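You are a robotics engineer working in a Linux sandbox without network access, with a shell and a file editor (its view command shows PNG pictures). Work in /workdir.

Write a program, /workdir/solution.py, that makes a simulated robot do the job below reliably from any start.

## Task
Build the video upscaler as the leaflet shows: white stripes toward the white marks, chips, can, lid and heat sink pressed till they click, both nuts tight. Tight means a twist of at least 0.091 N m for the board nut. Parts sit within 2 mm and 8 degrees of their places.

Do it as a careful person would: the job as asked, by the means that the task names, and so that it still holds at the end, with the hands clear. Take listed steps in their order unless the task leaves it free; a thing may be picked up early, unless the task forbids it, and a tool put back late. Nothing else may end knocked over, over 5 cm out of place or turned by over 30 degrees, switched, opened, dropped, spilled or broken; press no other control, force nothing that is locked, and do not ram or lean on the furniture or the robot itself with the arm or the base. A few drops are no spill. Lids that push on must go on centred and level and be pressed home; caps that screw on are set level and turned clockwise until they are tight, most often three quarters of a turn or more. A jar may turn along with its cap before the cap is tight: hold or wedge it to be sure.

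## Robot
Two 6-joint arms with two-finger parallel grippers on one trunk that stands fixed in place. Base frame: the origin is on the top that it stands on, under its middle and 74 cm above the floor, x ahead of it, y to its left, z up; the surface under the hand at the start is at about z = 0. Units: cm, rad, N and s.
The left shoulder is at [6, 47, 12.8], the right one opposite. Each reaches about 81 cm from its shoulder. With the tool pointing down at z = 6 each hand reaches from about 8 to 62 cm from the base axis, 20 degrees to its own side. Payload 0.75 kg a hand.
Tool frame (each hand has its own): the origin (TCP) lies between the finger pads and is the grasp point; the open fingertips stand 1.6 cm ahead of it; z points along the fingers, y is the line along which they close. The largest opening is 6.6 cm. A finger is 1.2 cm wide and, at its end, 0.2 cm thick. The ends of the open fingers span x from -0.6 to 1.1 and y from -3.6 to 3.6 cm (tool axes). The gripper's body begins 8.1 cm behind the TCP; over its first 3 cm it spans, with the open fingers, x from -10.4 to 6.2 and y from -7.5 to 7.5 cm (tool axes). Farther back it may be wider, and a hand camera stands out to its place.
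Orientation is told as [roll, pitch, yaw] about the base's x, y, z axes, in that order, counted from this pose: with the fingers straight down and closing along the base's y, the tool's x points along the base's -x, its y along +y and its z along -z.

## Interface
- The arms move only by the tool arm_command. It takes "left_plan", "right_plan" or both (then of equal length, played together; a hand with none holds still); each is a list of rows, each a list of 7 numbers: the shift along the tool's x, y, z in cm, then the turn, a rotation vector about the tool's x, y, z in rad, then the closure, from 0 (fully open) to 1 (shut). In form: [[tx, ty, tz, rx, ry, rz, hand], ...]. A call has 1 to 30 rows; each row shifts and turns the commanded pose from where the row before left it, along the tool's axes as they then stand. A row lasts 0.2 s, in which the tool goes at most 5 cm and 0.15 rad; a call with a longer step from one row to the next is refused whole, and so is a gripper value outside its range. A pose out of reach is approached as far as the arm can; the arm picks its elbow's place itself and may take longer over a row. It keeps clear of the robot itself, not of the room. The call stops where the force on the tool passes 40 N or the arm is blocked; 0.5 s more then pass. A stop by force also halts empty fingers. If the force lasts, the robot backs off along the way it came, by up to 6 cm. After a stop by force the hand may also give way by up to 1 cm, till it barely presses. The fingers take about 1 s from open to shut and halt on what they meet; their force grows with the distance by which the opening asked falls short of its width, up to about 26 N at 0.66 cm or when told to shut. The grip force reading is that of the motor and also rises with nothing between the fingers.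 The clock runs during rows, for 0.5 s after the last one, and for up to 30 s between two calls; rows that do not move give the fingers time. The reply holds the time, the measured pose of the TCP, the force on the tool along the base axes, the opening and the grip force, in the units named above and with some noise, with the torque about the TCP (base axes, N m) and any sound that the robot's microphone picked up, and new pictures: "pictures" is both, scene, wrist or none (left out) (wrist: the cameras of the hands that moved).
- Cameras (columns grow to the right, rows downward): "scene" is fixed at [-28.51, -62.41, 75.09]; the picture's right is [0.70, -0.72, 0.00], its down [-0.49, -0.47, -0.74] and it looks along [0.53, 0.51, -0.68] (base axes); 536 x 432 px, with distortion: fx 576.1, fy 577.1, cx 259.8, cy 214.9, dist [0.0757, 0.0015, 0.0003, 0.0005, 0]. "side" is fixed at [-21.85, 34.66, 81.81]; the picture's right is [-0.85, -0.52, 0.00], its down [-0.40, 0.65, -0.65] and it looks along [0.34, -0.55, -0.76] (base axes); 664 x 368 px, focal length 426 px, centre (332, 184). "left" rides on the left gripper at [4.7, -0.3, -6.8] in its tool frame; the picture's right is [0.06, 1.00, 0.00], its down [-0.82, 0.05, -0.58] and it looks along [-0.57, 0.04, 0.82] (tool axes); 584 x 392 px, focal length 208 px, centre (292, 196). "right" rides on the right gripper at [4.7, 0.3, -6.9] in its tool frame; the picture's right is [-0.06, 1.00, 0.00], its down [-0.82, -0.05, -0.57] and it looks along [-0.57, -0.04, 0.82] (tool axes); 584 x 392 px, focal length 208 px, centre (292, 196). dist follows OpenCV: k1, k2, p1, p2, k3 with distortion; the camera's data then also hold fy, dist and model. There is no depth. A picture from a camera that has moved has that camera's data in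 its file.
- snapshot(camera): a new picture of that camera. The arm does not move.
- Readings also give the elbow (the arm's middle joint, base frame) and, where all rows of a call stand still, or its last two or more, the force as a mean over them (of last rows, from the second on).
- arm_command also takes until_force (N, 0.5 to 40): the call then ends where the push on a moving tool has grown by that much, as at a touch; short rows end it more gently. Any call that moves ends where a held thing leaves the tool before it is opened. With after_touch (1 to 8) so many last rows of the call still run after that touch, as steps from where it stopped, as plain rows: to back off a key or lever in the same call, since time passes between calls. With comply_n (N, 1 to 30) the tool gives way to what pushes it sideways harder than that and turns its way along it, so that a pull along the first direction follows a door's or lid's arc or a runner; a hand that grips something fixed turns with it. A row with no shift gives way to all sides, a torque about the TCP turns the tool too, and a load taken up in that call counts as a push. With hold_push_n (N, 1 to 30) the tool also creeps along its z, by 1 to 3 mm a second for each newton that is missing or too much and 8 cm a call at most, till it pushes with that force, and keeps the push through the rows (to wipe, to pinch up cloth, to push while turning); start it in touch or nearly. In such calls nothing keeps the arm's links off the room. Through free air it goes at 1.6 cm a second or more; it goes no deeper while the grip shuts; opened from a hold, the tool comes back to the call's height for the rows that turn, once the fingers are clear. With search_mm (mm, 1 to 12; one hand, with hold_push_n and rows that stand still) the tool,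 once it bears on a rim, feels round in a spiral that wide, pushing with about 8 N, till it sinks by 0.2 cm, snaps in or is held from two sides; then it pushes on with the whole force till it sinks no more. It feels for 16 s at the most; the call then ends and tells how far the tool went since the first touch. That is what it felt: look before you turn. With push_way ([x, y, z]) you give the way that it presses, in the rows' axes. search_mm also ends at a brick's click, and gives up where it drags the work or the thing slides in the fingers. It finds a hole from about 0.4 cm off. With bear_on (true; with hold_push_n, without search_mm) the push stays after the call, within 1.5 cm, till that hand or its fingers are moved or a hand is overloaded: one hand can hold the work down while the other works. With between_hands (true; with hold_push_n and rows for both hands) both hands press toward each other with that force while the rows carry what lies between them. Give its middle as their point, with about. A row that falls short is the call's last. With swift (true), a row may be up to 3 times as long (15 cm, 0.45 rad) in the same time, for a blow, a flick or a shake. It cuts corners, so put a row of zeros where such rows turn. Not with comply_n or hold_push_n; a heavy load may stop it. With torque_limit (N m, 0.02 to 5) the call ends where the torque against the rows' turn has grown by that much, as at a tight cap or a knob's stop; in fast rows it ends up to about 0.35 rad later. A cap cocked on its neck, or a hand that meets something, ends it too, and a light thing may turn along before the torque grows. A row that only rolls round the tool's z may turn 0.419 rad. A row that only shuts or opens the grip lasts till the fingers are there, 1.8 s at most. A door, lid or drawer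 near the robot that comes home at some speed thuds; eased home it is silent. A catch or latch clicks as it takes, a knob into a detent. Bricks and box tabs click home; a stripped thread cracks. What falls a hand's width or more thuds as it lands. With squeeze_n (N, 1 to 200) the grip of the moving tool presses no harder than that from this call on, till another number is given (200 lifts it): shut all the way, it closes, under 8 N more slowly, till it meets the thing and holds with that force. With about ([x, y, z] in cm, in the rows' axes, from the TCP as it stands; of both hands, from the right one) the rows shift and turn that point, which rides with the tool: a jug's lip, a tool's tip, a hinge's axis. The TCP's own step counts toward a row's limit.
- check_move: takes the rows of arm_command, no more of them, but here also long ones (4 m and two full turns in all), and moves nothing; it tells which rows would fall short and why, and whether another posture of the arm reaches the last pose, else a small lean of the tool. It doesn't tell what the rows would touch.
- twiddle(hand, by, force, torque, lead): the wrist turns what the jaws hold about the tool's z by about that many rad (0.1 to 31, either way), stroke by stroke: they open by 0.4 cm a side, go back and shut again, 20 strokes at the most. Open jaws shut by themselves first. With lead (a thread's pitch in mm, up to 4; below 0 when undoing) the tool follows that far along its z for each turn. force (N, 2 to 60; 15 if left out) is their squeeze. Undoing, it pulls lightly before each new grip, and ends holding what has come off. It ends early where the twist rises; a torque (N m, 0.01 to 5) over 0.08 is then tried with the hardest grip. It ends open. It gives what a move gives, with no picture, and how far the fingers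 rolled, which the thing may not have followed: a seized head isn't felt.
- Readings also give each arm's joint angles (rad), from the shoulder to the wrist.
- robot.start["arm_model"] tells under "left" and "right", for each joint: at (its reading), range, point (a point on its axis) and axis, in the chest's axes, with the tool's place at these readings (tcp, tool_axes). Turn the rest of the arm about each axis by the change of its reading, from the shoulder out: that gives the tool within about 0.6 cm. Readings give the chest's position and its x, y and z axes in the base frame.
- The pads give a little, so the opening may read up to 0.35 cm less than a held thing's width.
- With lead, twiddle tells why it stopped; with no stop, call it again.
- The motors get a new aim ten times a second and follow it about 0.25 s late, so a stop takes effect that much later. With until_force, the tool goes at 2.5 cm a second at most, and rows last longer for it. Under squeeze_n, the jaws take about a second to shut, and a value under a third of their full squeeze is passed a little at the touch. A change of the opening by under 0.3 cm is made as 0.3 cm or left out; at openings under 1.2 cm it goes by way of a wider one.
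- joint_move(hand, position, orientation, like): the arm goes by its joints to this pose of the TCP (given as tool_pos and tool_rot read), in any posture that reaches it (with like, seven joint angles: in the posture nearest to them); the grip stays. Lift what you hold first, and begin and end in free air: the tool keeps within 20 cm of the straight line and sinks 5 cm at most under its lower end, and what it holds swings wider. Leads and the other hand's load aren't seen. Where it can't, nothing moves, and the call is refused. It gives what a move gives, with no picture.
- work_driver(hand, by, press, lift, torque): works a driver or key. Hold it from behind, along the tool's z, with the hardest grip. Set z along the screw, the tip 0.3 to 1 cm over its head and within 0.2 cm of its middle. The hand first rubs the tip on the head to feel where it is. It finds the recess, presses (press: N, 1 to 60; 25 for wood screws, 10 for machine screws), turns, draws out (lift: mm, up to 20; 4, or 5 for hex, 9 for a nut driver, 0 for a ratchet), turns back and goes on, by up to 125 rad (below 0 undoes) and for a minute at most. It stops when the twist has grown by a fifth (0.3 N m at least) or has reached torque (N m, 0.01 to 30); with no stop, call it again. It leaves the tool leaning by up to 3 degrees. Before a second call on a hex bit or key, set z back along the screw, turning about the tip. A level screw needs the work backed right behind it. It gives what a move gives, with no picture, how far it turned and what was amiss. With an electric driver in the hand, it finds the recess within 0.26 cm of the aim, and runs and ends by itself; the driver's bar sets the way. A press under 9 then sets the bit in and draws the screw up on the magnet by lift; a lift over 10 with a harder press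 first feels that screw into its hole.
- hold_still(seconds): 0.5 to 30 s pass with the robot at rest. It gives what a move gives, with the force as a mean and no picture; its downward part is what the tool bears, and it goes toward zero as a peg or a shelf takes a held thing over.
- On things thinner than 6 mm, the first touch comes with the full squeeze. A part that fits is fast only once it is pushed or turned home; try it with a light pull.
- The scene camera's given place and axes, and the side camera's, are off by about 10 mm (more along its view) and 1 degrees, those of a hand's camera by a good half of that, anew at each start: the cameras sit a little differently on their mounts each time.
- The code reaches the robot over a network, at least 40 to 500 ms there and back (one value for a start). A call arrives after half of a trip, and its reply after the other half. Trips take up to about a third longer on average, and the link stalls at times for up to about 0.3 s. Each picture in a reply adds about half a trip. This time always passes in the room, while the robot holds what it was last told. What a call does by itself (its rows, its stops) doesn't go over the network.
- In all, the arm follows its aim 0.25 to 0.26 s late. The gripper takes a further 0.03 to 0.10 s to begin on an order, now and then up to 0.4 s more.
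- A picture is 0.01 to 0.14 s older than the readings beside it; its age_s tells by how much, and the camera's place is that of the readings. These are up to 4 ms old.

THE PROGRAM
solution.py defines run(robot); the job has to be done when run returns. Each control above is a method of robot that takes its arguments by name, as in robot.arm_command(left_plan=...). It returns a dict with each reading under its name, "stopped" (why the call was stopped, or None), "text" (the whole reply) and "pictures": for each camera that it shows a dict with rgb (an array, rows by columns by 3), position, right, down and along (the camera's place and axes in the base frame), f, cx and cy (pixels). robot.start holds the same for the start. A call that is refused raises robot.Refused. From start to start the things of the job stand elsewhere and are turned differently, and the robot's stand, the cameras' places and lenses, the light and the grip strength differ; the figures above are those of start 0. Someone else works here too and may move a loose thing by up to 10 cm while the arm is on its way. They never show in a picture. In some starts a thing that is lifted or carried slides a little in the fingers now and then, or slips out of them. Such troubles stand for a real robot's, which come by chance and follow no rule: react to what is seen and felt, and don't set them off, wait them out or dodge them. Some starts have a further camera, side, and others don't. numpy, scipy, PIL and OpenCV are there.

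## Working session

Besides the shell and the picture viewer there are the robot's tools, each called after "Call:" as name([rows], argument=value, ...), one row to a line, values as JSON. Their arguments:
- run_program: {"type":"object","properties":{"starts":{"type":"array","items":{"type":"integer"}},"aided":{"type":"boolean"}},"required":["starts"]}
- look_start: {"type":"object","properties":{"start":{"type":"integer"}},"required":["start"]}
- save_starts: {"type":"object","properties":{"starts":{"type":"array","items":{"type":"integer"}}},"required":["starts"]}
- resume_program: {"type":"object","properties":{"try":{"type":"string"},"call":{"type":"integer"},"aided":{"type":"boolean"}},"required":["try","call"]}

Start 0 reads:
time_s: 0.0
left_tool_pos: [28.88, -0.03, 21.16]
left_tool_rot: [0.014, 0.009, -0.005]
left_ft_force: [0.3, -0.2, -0.2]
left_moment: [0.02, -0.04, 0.0]
left_finger_gap: 6.61
left_finger_force: 0.0
left_joint angles: [1.119, 0.719, 0.0, 0.522, 0.002, 1.916, 1.114]
left_elbow: [16.59, 25.2, 31.41]
right_tool_pos: [33.81, -41.06, 27.19]
right_tool_rot: [-0.002, 0.012, 0.004]
right_ft_force: [0.1, -0.2, -0.6]
right_moment: [0.02, 0.03, -0.01]
right_finger_gap: 6.61
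right_finger_force: 0.1
right_joint angles: [0.211, -0.23, 0.0, 1.676, 0.0, 1.71, 0.208]
right_elbow: [5.01, -47.21, 43.4]
chest position: [-0.01, -0.0, 12.82]
chest axes: [[1.0, 0.0, 0.0], [0.0, 1.0, 0.0], [0.0, 0.0, 1.0]]
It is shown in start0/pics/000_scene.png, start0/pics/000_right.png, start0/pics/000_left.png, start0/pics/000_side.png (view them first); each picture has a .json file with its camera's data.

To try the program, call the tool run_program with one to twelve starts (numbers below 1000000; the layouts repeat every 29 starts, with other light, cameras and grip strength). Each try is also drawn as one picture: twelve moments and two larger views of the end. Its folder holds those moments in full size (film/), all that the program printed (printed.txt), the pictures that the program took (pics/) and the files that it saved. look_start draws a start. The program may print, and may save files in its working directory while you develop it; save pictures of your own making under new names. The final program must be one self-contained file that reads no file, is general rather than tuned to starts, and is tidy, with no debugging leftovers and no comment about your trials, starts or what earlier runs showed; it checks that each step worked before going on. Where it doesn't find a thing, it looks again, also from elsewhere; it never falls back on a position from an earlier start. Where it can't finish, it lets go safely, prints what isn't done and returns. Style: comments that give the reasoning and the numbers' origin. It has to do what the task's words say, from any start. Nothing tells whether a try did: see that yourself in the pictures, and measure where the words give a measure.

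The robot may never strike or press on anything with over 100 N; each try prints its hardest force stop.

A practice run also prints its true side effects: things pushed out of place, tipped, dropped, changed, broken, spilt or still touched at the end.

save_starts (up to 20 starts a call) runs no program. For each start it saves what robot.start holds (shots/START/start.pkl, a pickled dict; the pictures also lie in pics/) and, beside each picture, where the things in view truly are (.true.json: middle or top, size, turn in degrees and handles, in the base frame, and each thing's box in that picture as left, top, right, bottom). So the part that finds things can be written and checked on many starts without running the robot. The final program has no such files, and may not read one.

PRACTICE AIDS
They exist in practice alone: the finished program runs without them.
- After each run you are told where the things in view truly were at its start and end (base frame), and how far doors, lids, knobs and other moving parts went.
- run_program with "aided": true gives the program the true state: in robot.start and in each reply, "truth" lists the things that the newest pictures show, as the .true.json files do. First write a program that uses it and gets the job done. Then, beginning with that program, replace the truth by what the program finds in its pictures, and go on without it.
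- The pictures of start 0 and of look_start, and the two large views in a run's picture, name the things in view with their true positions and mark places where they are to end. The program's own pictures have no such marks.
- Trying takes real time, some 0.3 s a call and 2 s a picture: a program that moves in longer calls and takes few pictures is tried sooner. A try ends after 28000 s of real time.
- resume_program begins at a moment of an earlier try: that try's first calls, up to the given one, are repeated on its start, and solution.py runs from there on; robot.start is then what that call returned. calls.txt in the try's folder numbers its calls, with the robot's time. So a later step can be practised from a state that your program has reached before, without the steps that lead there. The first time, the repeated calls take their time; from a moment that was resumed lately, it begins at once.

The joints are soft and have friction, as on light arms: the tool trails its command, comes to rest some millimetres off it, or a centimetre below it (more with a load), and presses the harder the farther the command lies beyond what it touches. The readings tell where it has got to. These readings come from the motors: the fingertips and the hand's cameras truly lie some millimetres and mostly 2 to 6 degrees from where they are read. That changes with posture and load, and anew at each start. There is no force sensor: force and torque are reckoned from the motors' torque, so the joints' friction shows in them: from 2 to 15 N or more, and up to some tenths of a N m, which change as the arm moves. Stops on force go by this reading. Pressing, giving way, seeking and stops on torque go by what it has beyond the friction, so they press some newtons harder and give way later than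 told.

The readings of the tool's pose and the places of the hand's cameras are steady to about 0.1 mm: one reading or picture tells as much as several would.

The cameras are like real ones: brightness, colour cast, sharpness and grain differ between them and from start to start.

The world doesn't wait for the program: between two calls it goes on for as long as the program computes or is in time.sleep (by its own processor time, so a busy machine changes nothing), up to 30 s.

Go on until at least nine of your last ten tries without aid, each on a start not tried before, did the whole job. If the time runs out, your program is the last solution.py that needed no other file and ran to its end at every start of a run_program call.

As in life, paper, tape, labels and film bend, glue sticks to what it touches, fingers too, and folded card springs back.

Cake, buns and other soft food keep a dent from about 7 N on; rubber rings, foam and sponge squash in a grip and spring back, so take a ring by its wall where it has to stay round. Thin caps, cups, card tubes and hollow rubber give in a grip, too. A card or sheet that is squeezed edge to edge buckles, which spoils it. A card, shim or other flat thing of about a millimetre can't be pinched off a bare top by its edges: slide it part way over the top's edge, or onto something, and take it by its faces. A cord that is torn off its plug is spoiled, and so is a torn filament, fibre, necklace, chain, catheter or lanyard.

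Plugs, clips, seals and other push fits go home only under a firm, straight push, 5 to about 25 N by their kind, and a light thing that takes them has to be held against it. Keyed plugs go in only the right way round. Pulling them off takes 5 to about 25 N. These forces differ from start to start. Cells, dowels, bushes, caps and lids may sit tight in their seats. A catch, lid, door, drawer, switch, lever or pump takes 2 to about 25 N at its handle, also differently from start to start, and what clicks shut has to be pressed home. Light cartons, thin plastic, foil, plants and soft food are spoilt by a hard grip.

```bash
cd /workdir; ls -laR . | head -50; cat start0/pics/*.json; nproc; free -g; python3 -V; pip list 2>/dev/null
```

```text
.:
total 16
drwxr-xr-x  4 agent agent 4096 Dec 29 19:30 .
drwxr-xr-x 22 root  root  4096 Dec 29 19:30 ..
drwxr-xr-x  2 agent agent 4096 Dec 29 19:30 pics
drwxr-xr-x  3 agent agent 4096 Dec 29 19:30 start0

./pics:
total 8
drwxr-xr-x 2 agent agent 4096 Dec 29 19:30 .
drwxr-xr-x 4 agent agent 4096 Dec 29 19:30 ..

./start0:
total 12
drwxr-xr-x 3 agent agent 4096 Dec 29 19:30 .
drwxr-xr-x 4 agent agent 4096 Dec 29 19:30 ..
drwxr-xr-x 2 agent agent 4096 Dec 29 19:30 pics

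./start0/pics:
total 1264
drwxr-xr-x 2 agent agent   4096 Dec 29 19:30 .
drwxr-xr-x 3 agent agent   4096 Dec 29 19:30 ..
-rw-r--r-- 1 agent agent    193 Jan  1  1970 000_left.json
-rw-r--r-- 1 agent agent 284505 Jan  1  1970 000_left.png
-rw-r--r-- 1 agent agent    195 Jan  1  1970 000_right.json
-rw-r--r-- 1 agent agent 243738 Jan  1  1970 000_right.png
-rw-r--r-- 1 agent agent    274 Jan  1  1970 000_scene.json
-rw-r--r-- 1 agent agent 324620 Jan  1  1970 000_scene.png
-rw-r--r-- 1 agent agent    196 Jan  1  1970 000_side.json
-rw-r--r-- 1 agent agent 406375 Jan  1  1970 000_side.png
{"position": [24.3, -0.37, 28.04], "right": [-0.0557, 0.9984, 0.0141], "down": [0.8213, 0.0378, 0.5693], "along": [0.5678, 0.0433, -0.822], "f": 207.8, "cx": 292.0, "cy": 196.0, "age_s": 0.039}{"position": [29.13, -40.66, 34.12], "right": [0.0564, 0.9984, -0.0044], "down": [0.8239, -0.044, 0.5651], "along": [0.564, -0.0355, -0.825], "f": 207.8, "cx": 292.0, "cy": 196.0, "age_s": 0.049}{"position": [-28.51, -62.41, 75.09], "right": [0.6967, -0.7174, 0.0], "down": [-0.4858, -0.4718, -0.7358], "along": [0.5278, 0.5126, -0.6772], "f": 576.1, "cx": 259.8, "cy": 214.9, "fy": 577.1, "dist": [0.0757, 0.0015, 0.0003, 0.0005, 0], "model": "radial", "age_s": 0.086}{"position": [-21.85, 34.66, 81.81], "right": [-0.8543, -0.5198, 0.0], "down": [-0.3957, 0.6503, -0.6485], "along": [0.3371, -0.554, -0.7613], "f": 425.6, "cx": 332.0, "cy": 184.0, "age_s": 0.112}2
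               total        used        free      shared  buff/cache   available
Mem:               3           0           3           0           0           3
Swap:              0           0           0
Python 3.13.15
```

View /workdir/start0/pics/000_scene.png

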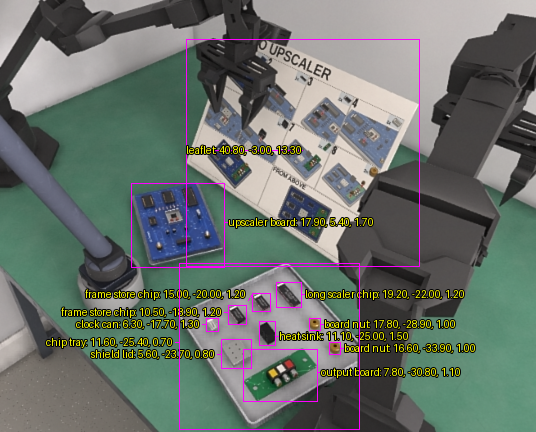

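View /workdir/start0/pics/000_right.png

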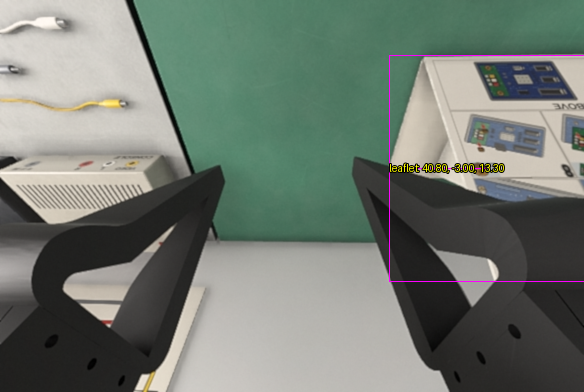

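View /workdir/start0/pics/000_left.png

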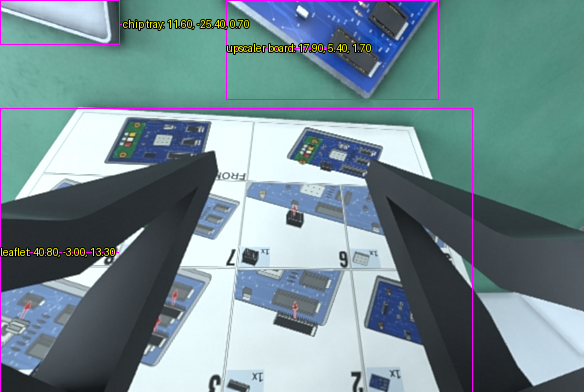

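View /workdir/start0/pics/000_side.png

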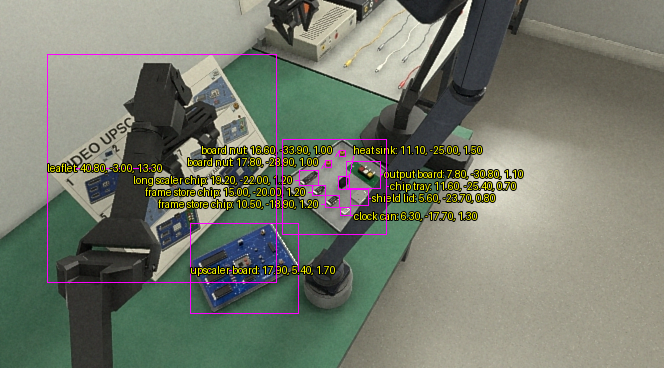

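Call:
save_starts(starts=[0,1,2,3,4,5,6,7,8,9,10,11,12,13,14,15,16,17,18,19])

```text
shots/0: start.pkl, pics/000_scene.true.json, pics/000_right.true.json, pics/000_left.true.json, pics/000_side.true.json
shots/1: start.pkl, pics/000_scene.true.json, pics/000_right.true.json, pics/000_left.true.json, pics/000_side.true.json
shots/2: start.pkl, pics/000_scene.true.json, pics/000_right.true.json, pics/000_left.true.json, pics/000_side.true.json
shots/3: start.pkl, pics/000_scene.true.json, pics/000_right.true.json, pics/000_left.true.json, pics/000_side.true.json
shots/4: start.pkl, pics/000_scene.true.json, pics/000_right.true.json, pics/000_left.true.json, pics/000_side.true.json
shots/5: start.pkl, pics/000_scene.true.json, pics/000_right.true.json, pics/000_left.true.json, pics/000_side.true.json
shots/6: start.pkl, pics/000_scene.true.json, pics/000_right.true.json, pics/000_left.true.json, pics/000_side.true.json
shots/7: start.pkl, pics/000_scene.true.json, pics/000_right.true.json, pics/000_left.true.json, pics/000_side.true.json
shots/8: start.pkl, pics/000_scene.true.json, pics/000_right.true.json, pics/000_left.true.json, pics/000_side.true.json
shots/9: start.pkl, pics/000_scene.true.json, pics/000_right.true.json, pics/000_left.true.json, pics/000_side.true.json
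shots/10: start.pkl, pics/000_scene.true.json, pics/000_right.true.json, pics/000_left.true.json, pics/000_side.true.json
shots/11: start.pkl, pics/000_scene.true.json, pics/000_right.true.json, pics/000_left.true.json, pics/000_side.true.json
shots/12: start.pkl, pics/000_scene.true.json, pics/000_right.true.json, pics/000_left.true.json, pics/000_side.true.json
shots/13: start.pkl, pics/000_scene.true.json, pics/000_right.true.json, pics/000_left.true.json, pics/000_side.true.json
shots/14: start.pkl, pics/000_scene.true.json, pics/000_right.true.json, pics/000_left.true.json, pics/000_side.true.json
shots/15: start.pkl, pics/000_scene.true.json, pics/000_right.true.json, pics/000_left.true.json, pics/000_side.true.json
shots/16: start.pkl, pics/000_scene.true.json, pics/000_right.true.json, pics/000_left.true.json, pics/000_side.true.json
shots/17: start.pkl, pics/000_scene.true.json, pics/000_right.true.json, pics/000_left.true.json, pics/000_side.true.json
shots/18: start.pkl, pics/000_scene.true.json, pics/000_right.true.json, pics/000_left.true.json, pics/000_side.true.json
shots/19: start.pkl, pics/000_scene.true.json, pics/000_right.true.json, pics/000_left.true.json, pics/000_side.true.json
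```

```bash
cd /workdir; python3 -c "
import numpy, scipy, PIL, cv2
print(numpy.__version__, scipy.__version__, PIL.__version__, cv2.__version__)
"; python3 -m pip list 2>/dev/null; python3 -c "import matplotlib; print(matplotlib.__version__)"; python3 -c "import torch"; python3 -c "import sklearn"; which gcc g++ cc; df -h /workdir
```

```text
2.3.5 1.16.1 12.3.0 4.12.0
Filesystem      Size  Used Avail Use% Mounted on
/dev/vda        252G  1.4G   80G   2% /Traceback (most recent call last):
  File "<string>", line 1, in <module>
    import matplotlib; print(matplotlib.__version__)
    ^^^^^^^^^^^^^^^^^
ModuleNotFoundError: No module named 'matplotlib'
Traceback (most recent call last):
  File "<string>", line 1, in <module>
    import torch
ModuleNotFoundError: No module named 'torch'
Traceback (most recent call last):
  File "<string>", line 1, in <module>
    import sklearn
ModuleNotFoundError: No module named 'sklearn'
which: no gcc in (/usr/local/sbin:/usr/local/bin:/usr/sbin:/usr/bin:/sbin:/bin)
which: no g++ in (/usr/local/sbin:/usr/local/bin:/usr/sbin:/usr/bin:/sbin:/bin)
which: no cc in (/usr/local/sbin:/usr/local/bin:/usr/sbin:/usr/bin:/sbin:/bin)
```

Call:
save_starts(starts=[20,21,22,23,24,25,26,27,28,29,30,31,32,33,34,35,36,37,38,39])

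```text
shots/20: start.pkl, pics/000_scene.true.json, pics/000_right.true.json, pics/000_left.true.json, pics/000_side.true.json
shots/21: start.pkl, pics/000_scene.true.json, pics/000_right.true.json, pics/000_left.true.json, pics/000_side.true.json
shots/22: start.pkl, pics/000_scene.true.json, pics/000_right.true.json, pics/000_left.true.json, pics/000_side.true.json
shots/23: start.pkl, pics/000_scene.true.json, pics/000_right.true.json, pics/000_left.true.json, pics/000_side.true.json
shots/24: start.pkl, pics/000_scene.true.json, pics/000_right.true.json, pics/000_left.true.json, pics/000_side.true.json
shots/25: start.pkl, pics/000_scene.true.json, pics/000_right.true.json, pics/000_left.true.json, pics/000_side.true.json
shots/26: start.pkl, pics/000_scene.true.json, pics/000_right.true.json, pics/000_left.true.json, pics/000_side.true.json
shots/27: start.pkl, pics/000_scene.true.json, pics/000_right.true.json, pics/000_left.true.json, pics/000_side.true.json
shots/28: start.pkl, pics/000_scene.true.json, pics/000_right.true.json, pics/000_left.true.json, pics/000_side.true.json
shots/29: start.pkl, pics/000_scene.true.json, pics/000_right.true.json, pics/000_left.true.json, pics/000_side.true.json
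shots/30: start.pkl, pics/000_scene.true.json, pics/000_right.true.json, pics/000_left.true.json, pics/000_side.true.json
shots/31: start.pkl, pics/000_scene.true.json, pics/000_right.true.json, pics/000_left.true.json, pics/000_side.true.json
shots/32: start.pkl, pics/000_scene.true.json, pics/000_right.true.json, pics/000_left.true.json, pics/000_side.true.json
shots/33: start.pkl, pics/000_scene.true.json, pics/000_right.true.json, pics/000_left.true.json, pics/000_side.true.json
shots/34: start.pkl, pics/000_scene.true.json, pics/000_right.true.json, pics/000_left.true.json, pics/000_side.true.json
shots/35: start.pkl, pics/000_scene.true.json, pics/000_right.true.json, pics/000_left.true.json, pics/000_side.true.json
shots/36: start.pkl, pics/000_scene.true.json, pics/000_right.true.json, pics/000_left.true.json, pics/000_side.true.json
shots/37: start.pkl, pics/000_scene.true.json, pics/000_right.true.json, pics/000_left.true.json, pics/000_side.true.json
shots/38: start.pkl, pics/000_scene.true.json, pics/000_right.true.json, pics/000_left.true.json, pics/000_side.true.json
shots/39: start.pkl, pics/000_scene.true.json, pics/000_right.true.json, pics/000_left.true.json, pics/000_side.true.json
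```

```bash
cd /workdir; ls -R shots/0; cat shots/0/pics/000_scene.true.json; python3 -c "
import pickle
s=pickle.load(open('shots/0/start.pkl','rb'))
for k,v in s.items():
    if k=='pictures':
        for c,p in v.items(): print(c,{a:(b if a!='rgb' else b.shape) for a,b in p.items()})
    else: print(k,repr(v))
"
```

```text
shots/0:
pics
start.pkl

shots/0/pics:
000_left.json
000_left.png
000_left.true.json
000_right.json
000_right.png
000_right.true.json
000_scene.json
000_scene.png
000_scene.true.json
000_side.json
000_side.png
000_side.true.json
{"time_s": 0.0, "things": [{"name": "upscaler board", "centre": [17.9, 5.4, 1.7], "size": [19.6, 13.6, 3.3], "yaw": -117.0, "tilt": 0, "foot_top_z": [0.0, 3.3], "box": [131, 183, 224, 267]}, {"name": "output board", "centre": [7.8, -30.8, 1.1], "size": [3.8, 10.6, 1.5], "yaw": -103.0, "tilt": 0, "foot_top_z": [0.4, 1.9], "box": [243, 349, 317, 401]}, {"name": "long scaler chip", "centre": [19.2, -22.0, 1.2], "size": [5.2, 1.6, 0.7], "yaw": -103.0, "tilt": 0, "foot_top_z": [0.9, 1.5], "box": [276, 282, 301, 307]}, {"name": "frame store chip", "centre": [15.0, -20.0, 1.2], "size": [3.2, 1.6, 0.7], "yaw": -103.0, "tilt": 0, "foot_top_z": [0.9, 1.5], "box": [252, 293, 270, 311]}, {"name": "frame store chip", "centre": [10.5, -18.9, 1.2], "size": [3.2, 1.6, 0.7], "yaw": -103.0, "tilt": 0, "foot_top_z": [0.9, 1.5], "box": [228, 305, 246, 324]}, {"name": "clock can", "centre": [6.3, -17.7, 1.3], "size": [2.0, 1.3, 0.9], "yaw": -103.0, "tilt": 0, "foot_top_z": [0.9, 1.7], "box": [206, 318, 218, 331]}, {"name": "shield lid", "centre": [5.6, -23.7, 0.8], "size": [3.6, 3.0, 0.8], "yaw": -103.0, "tilt": 0, "foot_top_z": [0.4, 1.2], "box": [221, 339, 251, 368]}, {"name": "heat sink", "centre": [11.1, -25.0, 1.5], "size": [2.4, 1.3, 2.2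], "yaw": -103.0, "tilt": 0, "foot_top_z": [0.4, 2.6], "box": [259, 321, 275, 345]}, {"name": "board nut", "centre": [17.8, -28.9, 1.0], "size": [1.5, 1.5, 1.2], "yaw": -103.0, "tilt": 0, "foot_top_z": [0.4, 1.6], "box": [309, 318, 320, 330]}, {"name": "board nut", "centre": [16.6, -33.9, 1.0], "size": [1.5, 1.5, 1.2], "yaw": -103.0, "tilt": 0, "foot_top_z": [0.4, 1.6], "box": [329, 342, 340, 354]}, {"name": "leaflet", "centre": [40.8, -3.0, 13.3], "size": [42.0, 19.3, 26.5], "yaw": -91.0, "tilt": 0, "foot_top_z": [0.0, 26.5], "box": [186, 39, 419, 266]}, {"name": "chip tray", "centre": [11.6, -25.4, 0.7], "size": [22.2, 21.2, 1.3], "yaw": -103.0, "tilt": 0, "foot_top_z": [0.0, 1.3], "box": [179, 263, 359, 429]}]}stopped None
text 'time_s: 0.0\nleft_tool_pos: [28.88, -0.03, 21.16]\nleft_tool_rot: [0.014, 0.009, -0.005]\nleft_ft_force: [0.3, -0.2, -0.2]\nleft_moment: [0.02, -0.04, 0.0]\nleft_finger_gap: 6.61\nleft_finger_force: 0.0\nleft_joint angles: [1.119, 0.719, 0.0, 0.522, 0.002, 1.916, 1.114]\nleft_elbow: [16.59, 25.2, 31.41]\nright_tool_pos: [33.81, -41.06, 27.19]\nright_tool_rot: [-0.002, 0.012, 0.004]\nright_ft_force: [0.1, -0.2, -0.6]\nright_moment: [0.02, 0.03, -0.01]\nright_finger_gap: 6.61\nright_finger_force: 0.1\nright_joint angles: [0.211, -0.23, 0.0, 1.676, 0.0, 1.71, 0.208]\nright_elbow: [5.01, -47.21, 43.4]\nchest position: [-0.01, -0.0, 12.82]\nchest axes: [[1.0, 0.0, 0.0], [0.0, 1.0, 0.0], [0.0, 0.0, 1.0]]'
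time_s 0.0
left_tool_pos [28.88, -0.03, 21.16]
left_tool_rot [0.014, 0.009, -0.005]
left_ft_force [0.3, -0.2, -0.2]
left_moment [0.02, -0.04, 0.0]
left_finger_gap 6.61
left_finger_force 0.0
left_joint angles [1.119, 0.719, 0.0, 0.522, 0.002, 1.916, 1.114]
left_elbow [16.59, 25.2, 31.41]
right_tool_pos [33.81, -41.06, 27.19]
right_tool_rot [-0.002, 0.012, 0.004]
right_ft_force [0.1, -0.2, -0.6]
right_moment [0.02, 0.03, -0.01]
right_finger_gap 6.61
right_finger_force 0.1
right_joint angles [0.211, -0.23, 0.0, 1.676, 0.0, 1.71, 0.208]
right_elbow [5.01, -47.21, 43.4]
chest position [-0.01, -0.0, 12.82]
chest axes [[1.0, 0.0, 0.0], [0.0, 1.0, 0.0], [0.0, 0.0, 1.0]]
scene {'position': array([-28.51, -62.41,  75.09]), 'right': array([ 0.6967, -0.7174,  0.    ]), 'down': array([-0.4858, -0.4718, -0.7358]), 'along': array([ 0.5278,  0.5126, -0.6772]), 'f': 576.1, 'cx': 259.8, 'cy': 214.9, 'fy': 577.1, 'dist': array([0.0757, 0.0015, 0.0003, 0.0005, 0.    ]), 'model': 'radial', 'age_s': 0.086, 'rgb': (432, 536, 3)}
right {'position': array([ 29.13, -40.66,  34.12]), 'right': array([ 0.0564,  0.9984, -0.0044]), 'down': array([ 0.8239, -0.044 ,  0.5651]), 'along': array([ 0.564 , -0.0355, -0.825 ]), 'f': 207.8, 'cx': 292.0, 'cy': 196.0, 'age_s': 0.049, 'rgb': (392, 584, 3)}
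left {'position': array([24.3 , -0.37, 28.04]), 'right': array([-0.0557,  0.9984,  0.0141]), 'down': array([0.8213, 0.0378, 0.5693]), 'along': array([ 0.5678,  0.0433, -0.822 ]), 'f': 207.8, 'cx': 292.0, 'cy': 196.0, 'age_s': 0.039, 'rgb': (392, 584, 3)}
side {'position': array([-21.85,  34.66,  81.81]), 'right': array([-0.8543, -0.5198,  0.    ]), 'down': array([-0.3957,  0.6503, -0.6485]), 'along': array([ 0.3371, -0.554 , -0.7613]), 'f': 425.6, 'cx': 332.0, 'cy': 184.0, 'age_s': 0.112, 'rgb': (368, 664, 3)}
arm_model {'left': {'at': [1.11788, 0.71977, 0.00017, 0.52203, 0.00175, 1.91707, 1.11282], 'range': [[-3.05433, 3.05433], [-1.81514, 1.22173], [0.0, 0.0], [0.03491, 3.10669], [-3.05433, 3.05433], [-1.8326, 2.19911], [-3.05433, 3.05433]], 'point': [[6.0, 47.0, -4.8], [6.0, 47.0, 0.0], [6.0, 47.0, 0.0], [16.61, 25.19, 18.64], [24.89, 8.17, 25.1], [29.04, -0.34, 28.33], [28.94, -0.18, 17.86]], 'axis': [[0.0, 0.0, -1.0], [0.8992, 0.4376, 0.0], [0.0, 0.0, 0.0], [0.8992, 0.4376, 0.0], [-0.4141, 0.851, -0.3231], [0.8994, 0.437, -0.0017], [0.0091, -0.0148, 0.9998]], 'slides': [False, False, False, False, False, False, False], 'tcp': [28.86, -0.04, 8.36], 'tool_axes': [[-1.0, 0.0048, 0.0084], [0.0049, 0.9999, 0.0148], [-0.0083, 0.0148, -0.9999]]}, 'right': {'at': [0.21066, -0.23021, 0.0, 1.67499, 0.00035, 1.71077, 0.207], 'range': [[-3.05433, 3.05433], [-1.81514, 1.22173], [0.0, 0.0], [0.03491, 3.10669], [-3.05433, 3.05433], [-1.8326, 2.19911], [-3.05433, 3.05433]], 'point': [[6.0, -47.0, -4.8], [6.0, -47.0, 0.0], [6.0, -47.0, 0.0], [4.98, -47.22, 30.57], [24.38, -43.07, 33.09], [34.08, -40.99, 34.34], [33.94, -41.02, 23.87]], 'axis': [[0.0, 0.0, 1.0], [-0.2091, 0.9779, 0.0], [0.0, 0.0, 0.0], [-0.2091, 0.9779, 0.0], [0.9701, 0.2075, 0.1257], [-0.2092, 0.9779, 0.0004], [-0.0138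, -0.0025, -0.9999]], 'slides': [False, False, False, False, False, False, False], 'tcp': [33.81, -41.04, 14.37], 'tool_axes': [[-0.9999, -0.0029, 0.013], [-0.0029, 1.0, -0.0025], [-0.013, -0.0025, -0.9999]]}}
```

```bash
cd /workdir; python3 -c "
import pickle,json,glob,os
import numpy as np
from PIL import Image
for i in range(40):
    s=pickle.load(open(f'shots/{i}/start.pkl','rb'))
    th={}
    for f in glob.glob(f'shots/{i}/pics/*.true.json'):
        for t in json.load(open(f))['things']: th.setdefault(t['name'],t)
    print(i,list(s['pictures']),s['left_tool_pos'],s['right_tool_pos'],[(n[:5],th[n]['centre'][:2],th[n]['yaw']) for n in ['upscaler board','chip tray','leaflet'] if n in th], sorted(set(th)-{'upscaler board','chip tray','leaflet','output board','long scaler chip','frame store chip','clock can','shield lid','heat sink','board nut'}))
ims=[Image.open(f'shots/{i}/pics/000_scene.png') for i in range(12)]
print([im.size for im in ims])
W=max(im.size[0] for im in ims);H=max(im.size[1] for im in ims)
M=Image.new('RGB',(W*4,H*3))
for k,im in enumerate(ims): M.paste(im,((k%4)*W,(k//4)*H))
M.save('/tmp/m.png')
"
```

```text
0 ['scene', 'right', 'left', 'side'] [28.88, -0.03, 21.16] [33.81, -41.06, 27.19] [('upsca', [17.9, 5.4], -117.0), ('chip ', [11.6, -25.4], -103.0), ('leafl', [40.8, -3.0], -91.0)] []
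1 ['scene', 'right', 'left', 'side'] [39.64, 46.95, 27.93] [30.12, -34.96, 28.44] [('upsca', [17.3, 3.8], -72.0), ('chip ', [13.4, -25.9], -96.0), ('leafl', [42.0, 0.0], -94.0)] []
2 ['scene', 'right', 'left', 'side'] [39.58, 47.03, 24.98] [28.09, -36.9, 25.48] [('upsca', [18.4, -0.2], -75.0), ('chip ', [13.0, -25.0], -90.0), ('leafl', [39.7, -2.8], -90.0)] []
3 ['scene', 'right', 'left', 'side'] [39.6, 47.07, 23.65] [32.73, -36.22, 24.23] [('upsca', [18.8, 2.0], -87.0), ('chip ', [15.1, -25.3], -89.0), ('leafl', [41.7, -1.9], -91.0)] []
4 ['scene', 'right', 'left', 'side'] [28.8, -1.13, 21.18] [32.02, -45.84, 26.24] [('upsca', [15.8, 0.1], -96.0), ('chip ', [13.6, -25.1], -87.0), ('leafl', [40.9, 0.2], -93.0)] []
5 ['scene', 'right', 'left', 'side'] [39.65, 47.08, 28.48] [28.5, -34.27, 29.17] [('upsca', [17.1, 1.5], -91.0), ('chip ', [11.3, -24.4], -84.0), ('leafl', [42.7, -4.4], -97.0)] []
6 ['scene', 'right', 'left', 'side'] [39.51, 47.12, 20.34] [30.98, -46.0, 30.39] [('upsca', [16.9, -0.3], -90.0), ('chip ', [15.0, -25.8], -99.0)] []
7 ['scene', 'right', 'left', 'side'] [39.6, 46.97, 25.06] [38.66, -46.01, 25.73] [('upsca', [18.9, -1.3], -95.0), ('chip ', [15.1, -25.0], -87.0)] []
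8 ['scene', 'right', 'left', 'side'] [39.52, 46.95, 20.35] [27.11, -31.82, 31.4] [('upsca', [18.5, 0.6], -78.0), ('chip ', [13.5, -25.8], -93.0), ('leafl', [42.8, -1.1], -102.0)] []
9 ['scene', 'right', 'left', 'side'] [39.53, 46.96, 23.21] [25.66, -37.57, 23.82] [('upsca', [13.3, 10.1], -92.0), ('chip ', [10.1, -21.6], -84.0), ('leafl', [34.1, 0.7], -89.0)] []
10 ['scene', 'right', 'left', 'side'] [39.69, 46.95, 29.37] [26.93, -36.65, 29.86] [('upsca', [15.2, -1.0], -98.0), ('chip ', [12.5, -25.7], -92.0), ('leafl', [42.3, -2.0], -88.0)] []
11 ['scene', 'right', 'left', 'side'] [28.83, -0.17, 21.16] [35.18, -39.33, 25.72] [('upsca', [16.3, 3.7], -84.0), ('chip ', [10.3, -24.8], -88.0), ('leafl', [41.2, 1.8], -78.0)] []
12 ['scene', 'right', 'left', 'side'] [28.8, -0.91, 21.19] [30.1, -44.15, 32.25] [('upsca', [16.6, 5.4], -77.0), ('chip ', [12.6, -25.2], -94.0), ('leafl', [40.5, 1.8], -88.0)] []
13 ['scene', 'right', 'left', 'side'] [39.65, 47.06, 24.91] [33.27, -49.82, 25.48] [('upsca', [15.5, -0.2], -85.0), ('chip ', [13.5, -25.2], -102.0)] []
14 ['scene', 'right', 'left', 'side'] [39.51, 47.03, 20.31] [31.58, -38.4, 31.75] [('upsca', [18.9, 3.2], -101.0), ('chip ', [13.3, -25.9], -98.0), ('leafl', [39.5, -2.6], -89.0)] []
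15 ['scene', 'right', 'left', 'side'] [28.77, -0.68, 21.15] [27.21, -41.65, 24.75] [('upsca', [13.9, 4.3], -94.0), ('chip ', [10.0, -21.6], -94.0), ('leafl', [35.8, 4.5], -93.0)] []
16 ['scene', 'right', 'left', 'side'] [39.52, 46.95, 20.28] [28.53, -30.63, 33.52] [('upsca', [16.3, 0.2], -79.0), ('chip ', [10.8, -25.5], -89.0), ('leafl', [41.4, -1.2], -95.0)] []
17 ['scene', 'right', 'left', 'side'] [39.65, 47.03, 26.17] [26.91, -38.41, 26.84] [('upsca', [18.1, 4.2], -83.0), ('chip ', [14.8, -25.6], -103.0), ('leafl', [40.8, -2.6], -93.0)] []
18 ['scene', 'right', 'left', 'side'] [39.63, 46.99, 26.44] [31.94, -45.94, 27.01] [('upsca', [16.1, 4.7], -102.0), ('chip ', [13.3, -24.0], -89.0)] []
19 ['scene', 'right', 'left', 'side'] [39.61, 46.95, 25.29] [32.73, -37.53, 26.02] [('upsca', [18.9, 4.7], -99.0), ('chip ', [14.4, -25.4], -94.0), ('leafl', [40.2, -4.2], -85.0)] []
20 ['scene', 'right', 'left', 'side'] [28.85, -0.74, 21.15] [32.35, -34.02, 28.98] [('upsca', [17.1, -1.5], -87.0), ('chip ', [11.3, -25.2], -90.0), ('leafl', [41.1, 2.1], -94.0)] []
21 ['scene', 'right', 'left', 'side'] [39.65, 46.97, 25.36] [33.69, -40.55, 25.93] [('upsca', [16.8, -0.1], -95.0), ('chip ', [13.5, -24.9], -97.0)] []
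22 ['scene', 'right', 'left', 'side'] [39.54, 47.11, 20.31] [30.93, -47.28, 33.9] [('upsca', [15.4, 1.2], -99.0), ('chip ', [12.3, -24.4], -86.0)] []
23 ['scene', 'right', 'left', 'side'] [39.52, 47.09, 20.36] [31.1, -35.31, 32.63] [('upsca', [18.9, 0.3], -87.0), ('chip ', [13.2, -24.6], -94.0), ('leafl', [39.2, -1.7], -95.0)] []
24 ['scene', 'right', 'left', 'side'] [39.64, 46.95, 27.45] [34.57, -44.13, 28.04] [('upsca', [18.5, 1.4], -126.0), ('chip ', [11.2, -24.6], -88.0), ('leafl', [42.5, -5.5], -93.0)] []
25 ['scene', 'right', 'left', 'side'] [39.64, 46.97, 28.36] [37.13, -39.36, 28.88] [('upsca', [15.0, -0.2], -97.0), ('chip ', [14.2, -25.7], -98.0), ('leafl', [40.0, 0.2], -89.0)] []
26 ['scene', 'right', 'left', 'side'] [39.51, 47.01, 20.33] [34.05, -39.57, 31.07] [('upsca', [15.5, -0.9], -83.0), ('chip ', [11.7, -24.8], -86.0), ('leafl', [41.0, -2.3], -77.0)] []
27 ['scene', 'right', 'left', 'side'] [39.52, 46.94, 20.34] [28.95, -30.23, 33.66] [('upsca', [13.7, 7.4], -85.0), ('chip ', [7.9, -21.4], -84.0), ('leafl', [36.5, 4.4], -96.0)] []
28 ['scene', 'right', 'left', 'side'] [39.53, 46.94, 20.34] [34.28, -38.47, 30.86] [('upsca', [18.3, 5.1], -110.0), ('chip ', [12.6, -25.2], -107.0), ('leafl', [42.2, -2.7], -97.0)] []
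29 ['scene', 'right', 'left', 'side'] [28.81, -1.05, 21.15] [33.7, -43.65, 26.68] [('upsca', [17.9, 5.4], -117.0), ('chip ', [11.6, -25.4], -103.0), ('leafl', [40.8, -3.0], -91.0)] []
30 ['scene', 'right', 'left', 'side'] [39.71, 46.94, 29.09] [28.33, -39.5, 29.63] [('upsca', [17.3, 3.8], -73.0), ('chip ', [13.4, -25.9], -96.0)] []
31 ['scene', 'right', 'left', 'side'] [39.58, 47.04, 23.16] [35.62, -37.79, 23.68] [('upsca', [18.4, -0.2], -75.0), ('chip ', [13.0, -25.0], -90.0), ('leafl', [39.7, -2.8], -90.0)] []
32 ['scene', 'right', 'left', 'side'] [39.66, 47.08, 26.61] [31.97, -45.53, 27.23] [('upsca', [18.8, 2.0], -87.0), ('chip ', [15.1, -25.3], -89.0)] []
33 ['scene', 'right', 'left', 'side'] [39.53, 46.99, 20.35] [30.14, -44.27, 31.65] [('upsca', [15.8, 0.1], -96.0), ('chip ', [13.6, -25.1], -87.0)] []
34 ['scene', 'right', 'left', 'side'] [39.58, 47.07, 23.83] [31.46, -38.12, 24.5] [('upsca', [17.1, 1.5], -91.0), ('chip ', [11.2, -24.4], -84.0), ('leafl', [42.7, -4.5], -97.0)] []
35 ['scene', 'right', 'left', 'side'] [39.64, 47.12, 27.25] [32.58, -46.53, 27.75] [('upsca', [16.9, -0.3], -90.0), ('chip ', [15.0, -25.8], -99.0)] []
36 ['scene', 'right', 'left', 'side'] [28.84, -1.03, 21.17] [37.74, -40.36, 24.12] [('upsca', [18.9, -1.3], -95.0), ('chip ', [15.1, -25.0], -87.0), ('leafl', [42.2, 1.1], -90.0)] []
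37 ['scene', 'right', 'left', 'side'] [39.53, 46.98, 20.38] [27.88, -31.23, 34.25] [('upsca', [18.5, 0.6], -78.0), ('chip ', [13.5, -25.8], -93.0), ('leafl', [42.8, -1.1], -102.0)] []
38 ['scene', 'right', 'left', 'side'] [39.52, 46.95, 20.35] [34.42, -40.55, 32.07] [('upsca', [13.3, 10.1], -92.0), ('chip ', [10.1, -21.6], -84.0)] []
39 ['scene', 'right', 'left', 'side'] [28.82, -0.46, 21.19] [35.89, -37.63, 25.79] [('upsca', [15.2, -1.0], -98.0), ('chip ', [12.5, -25.7], -92.0), ('leafl', [42.3, -2.1], -88.0)] []
[(536, 432), (536, 432), (536, 432), (536, 432), (536, 432), (536, 432), (536, 432), (536, 432), (536, 432), (536, 432), (536, 432), (536, 432)]
```

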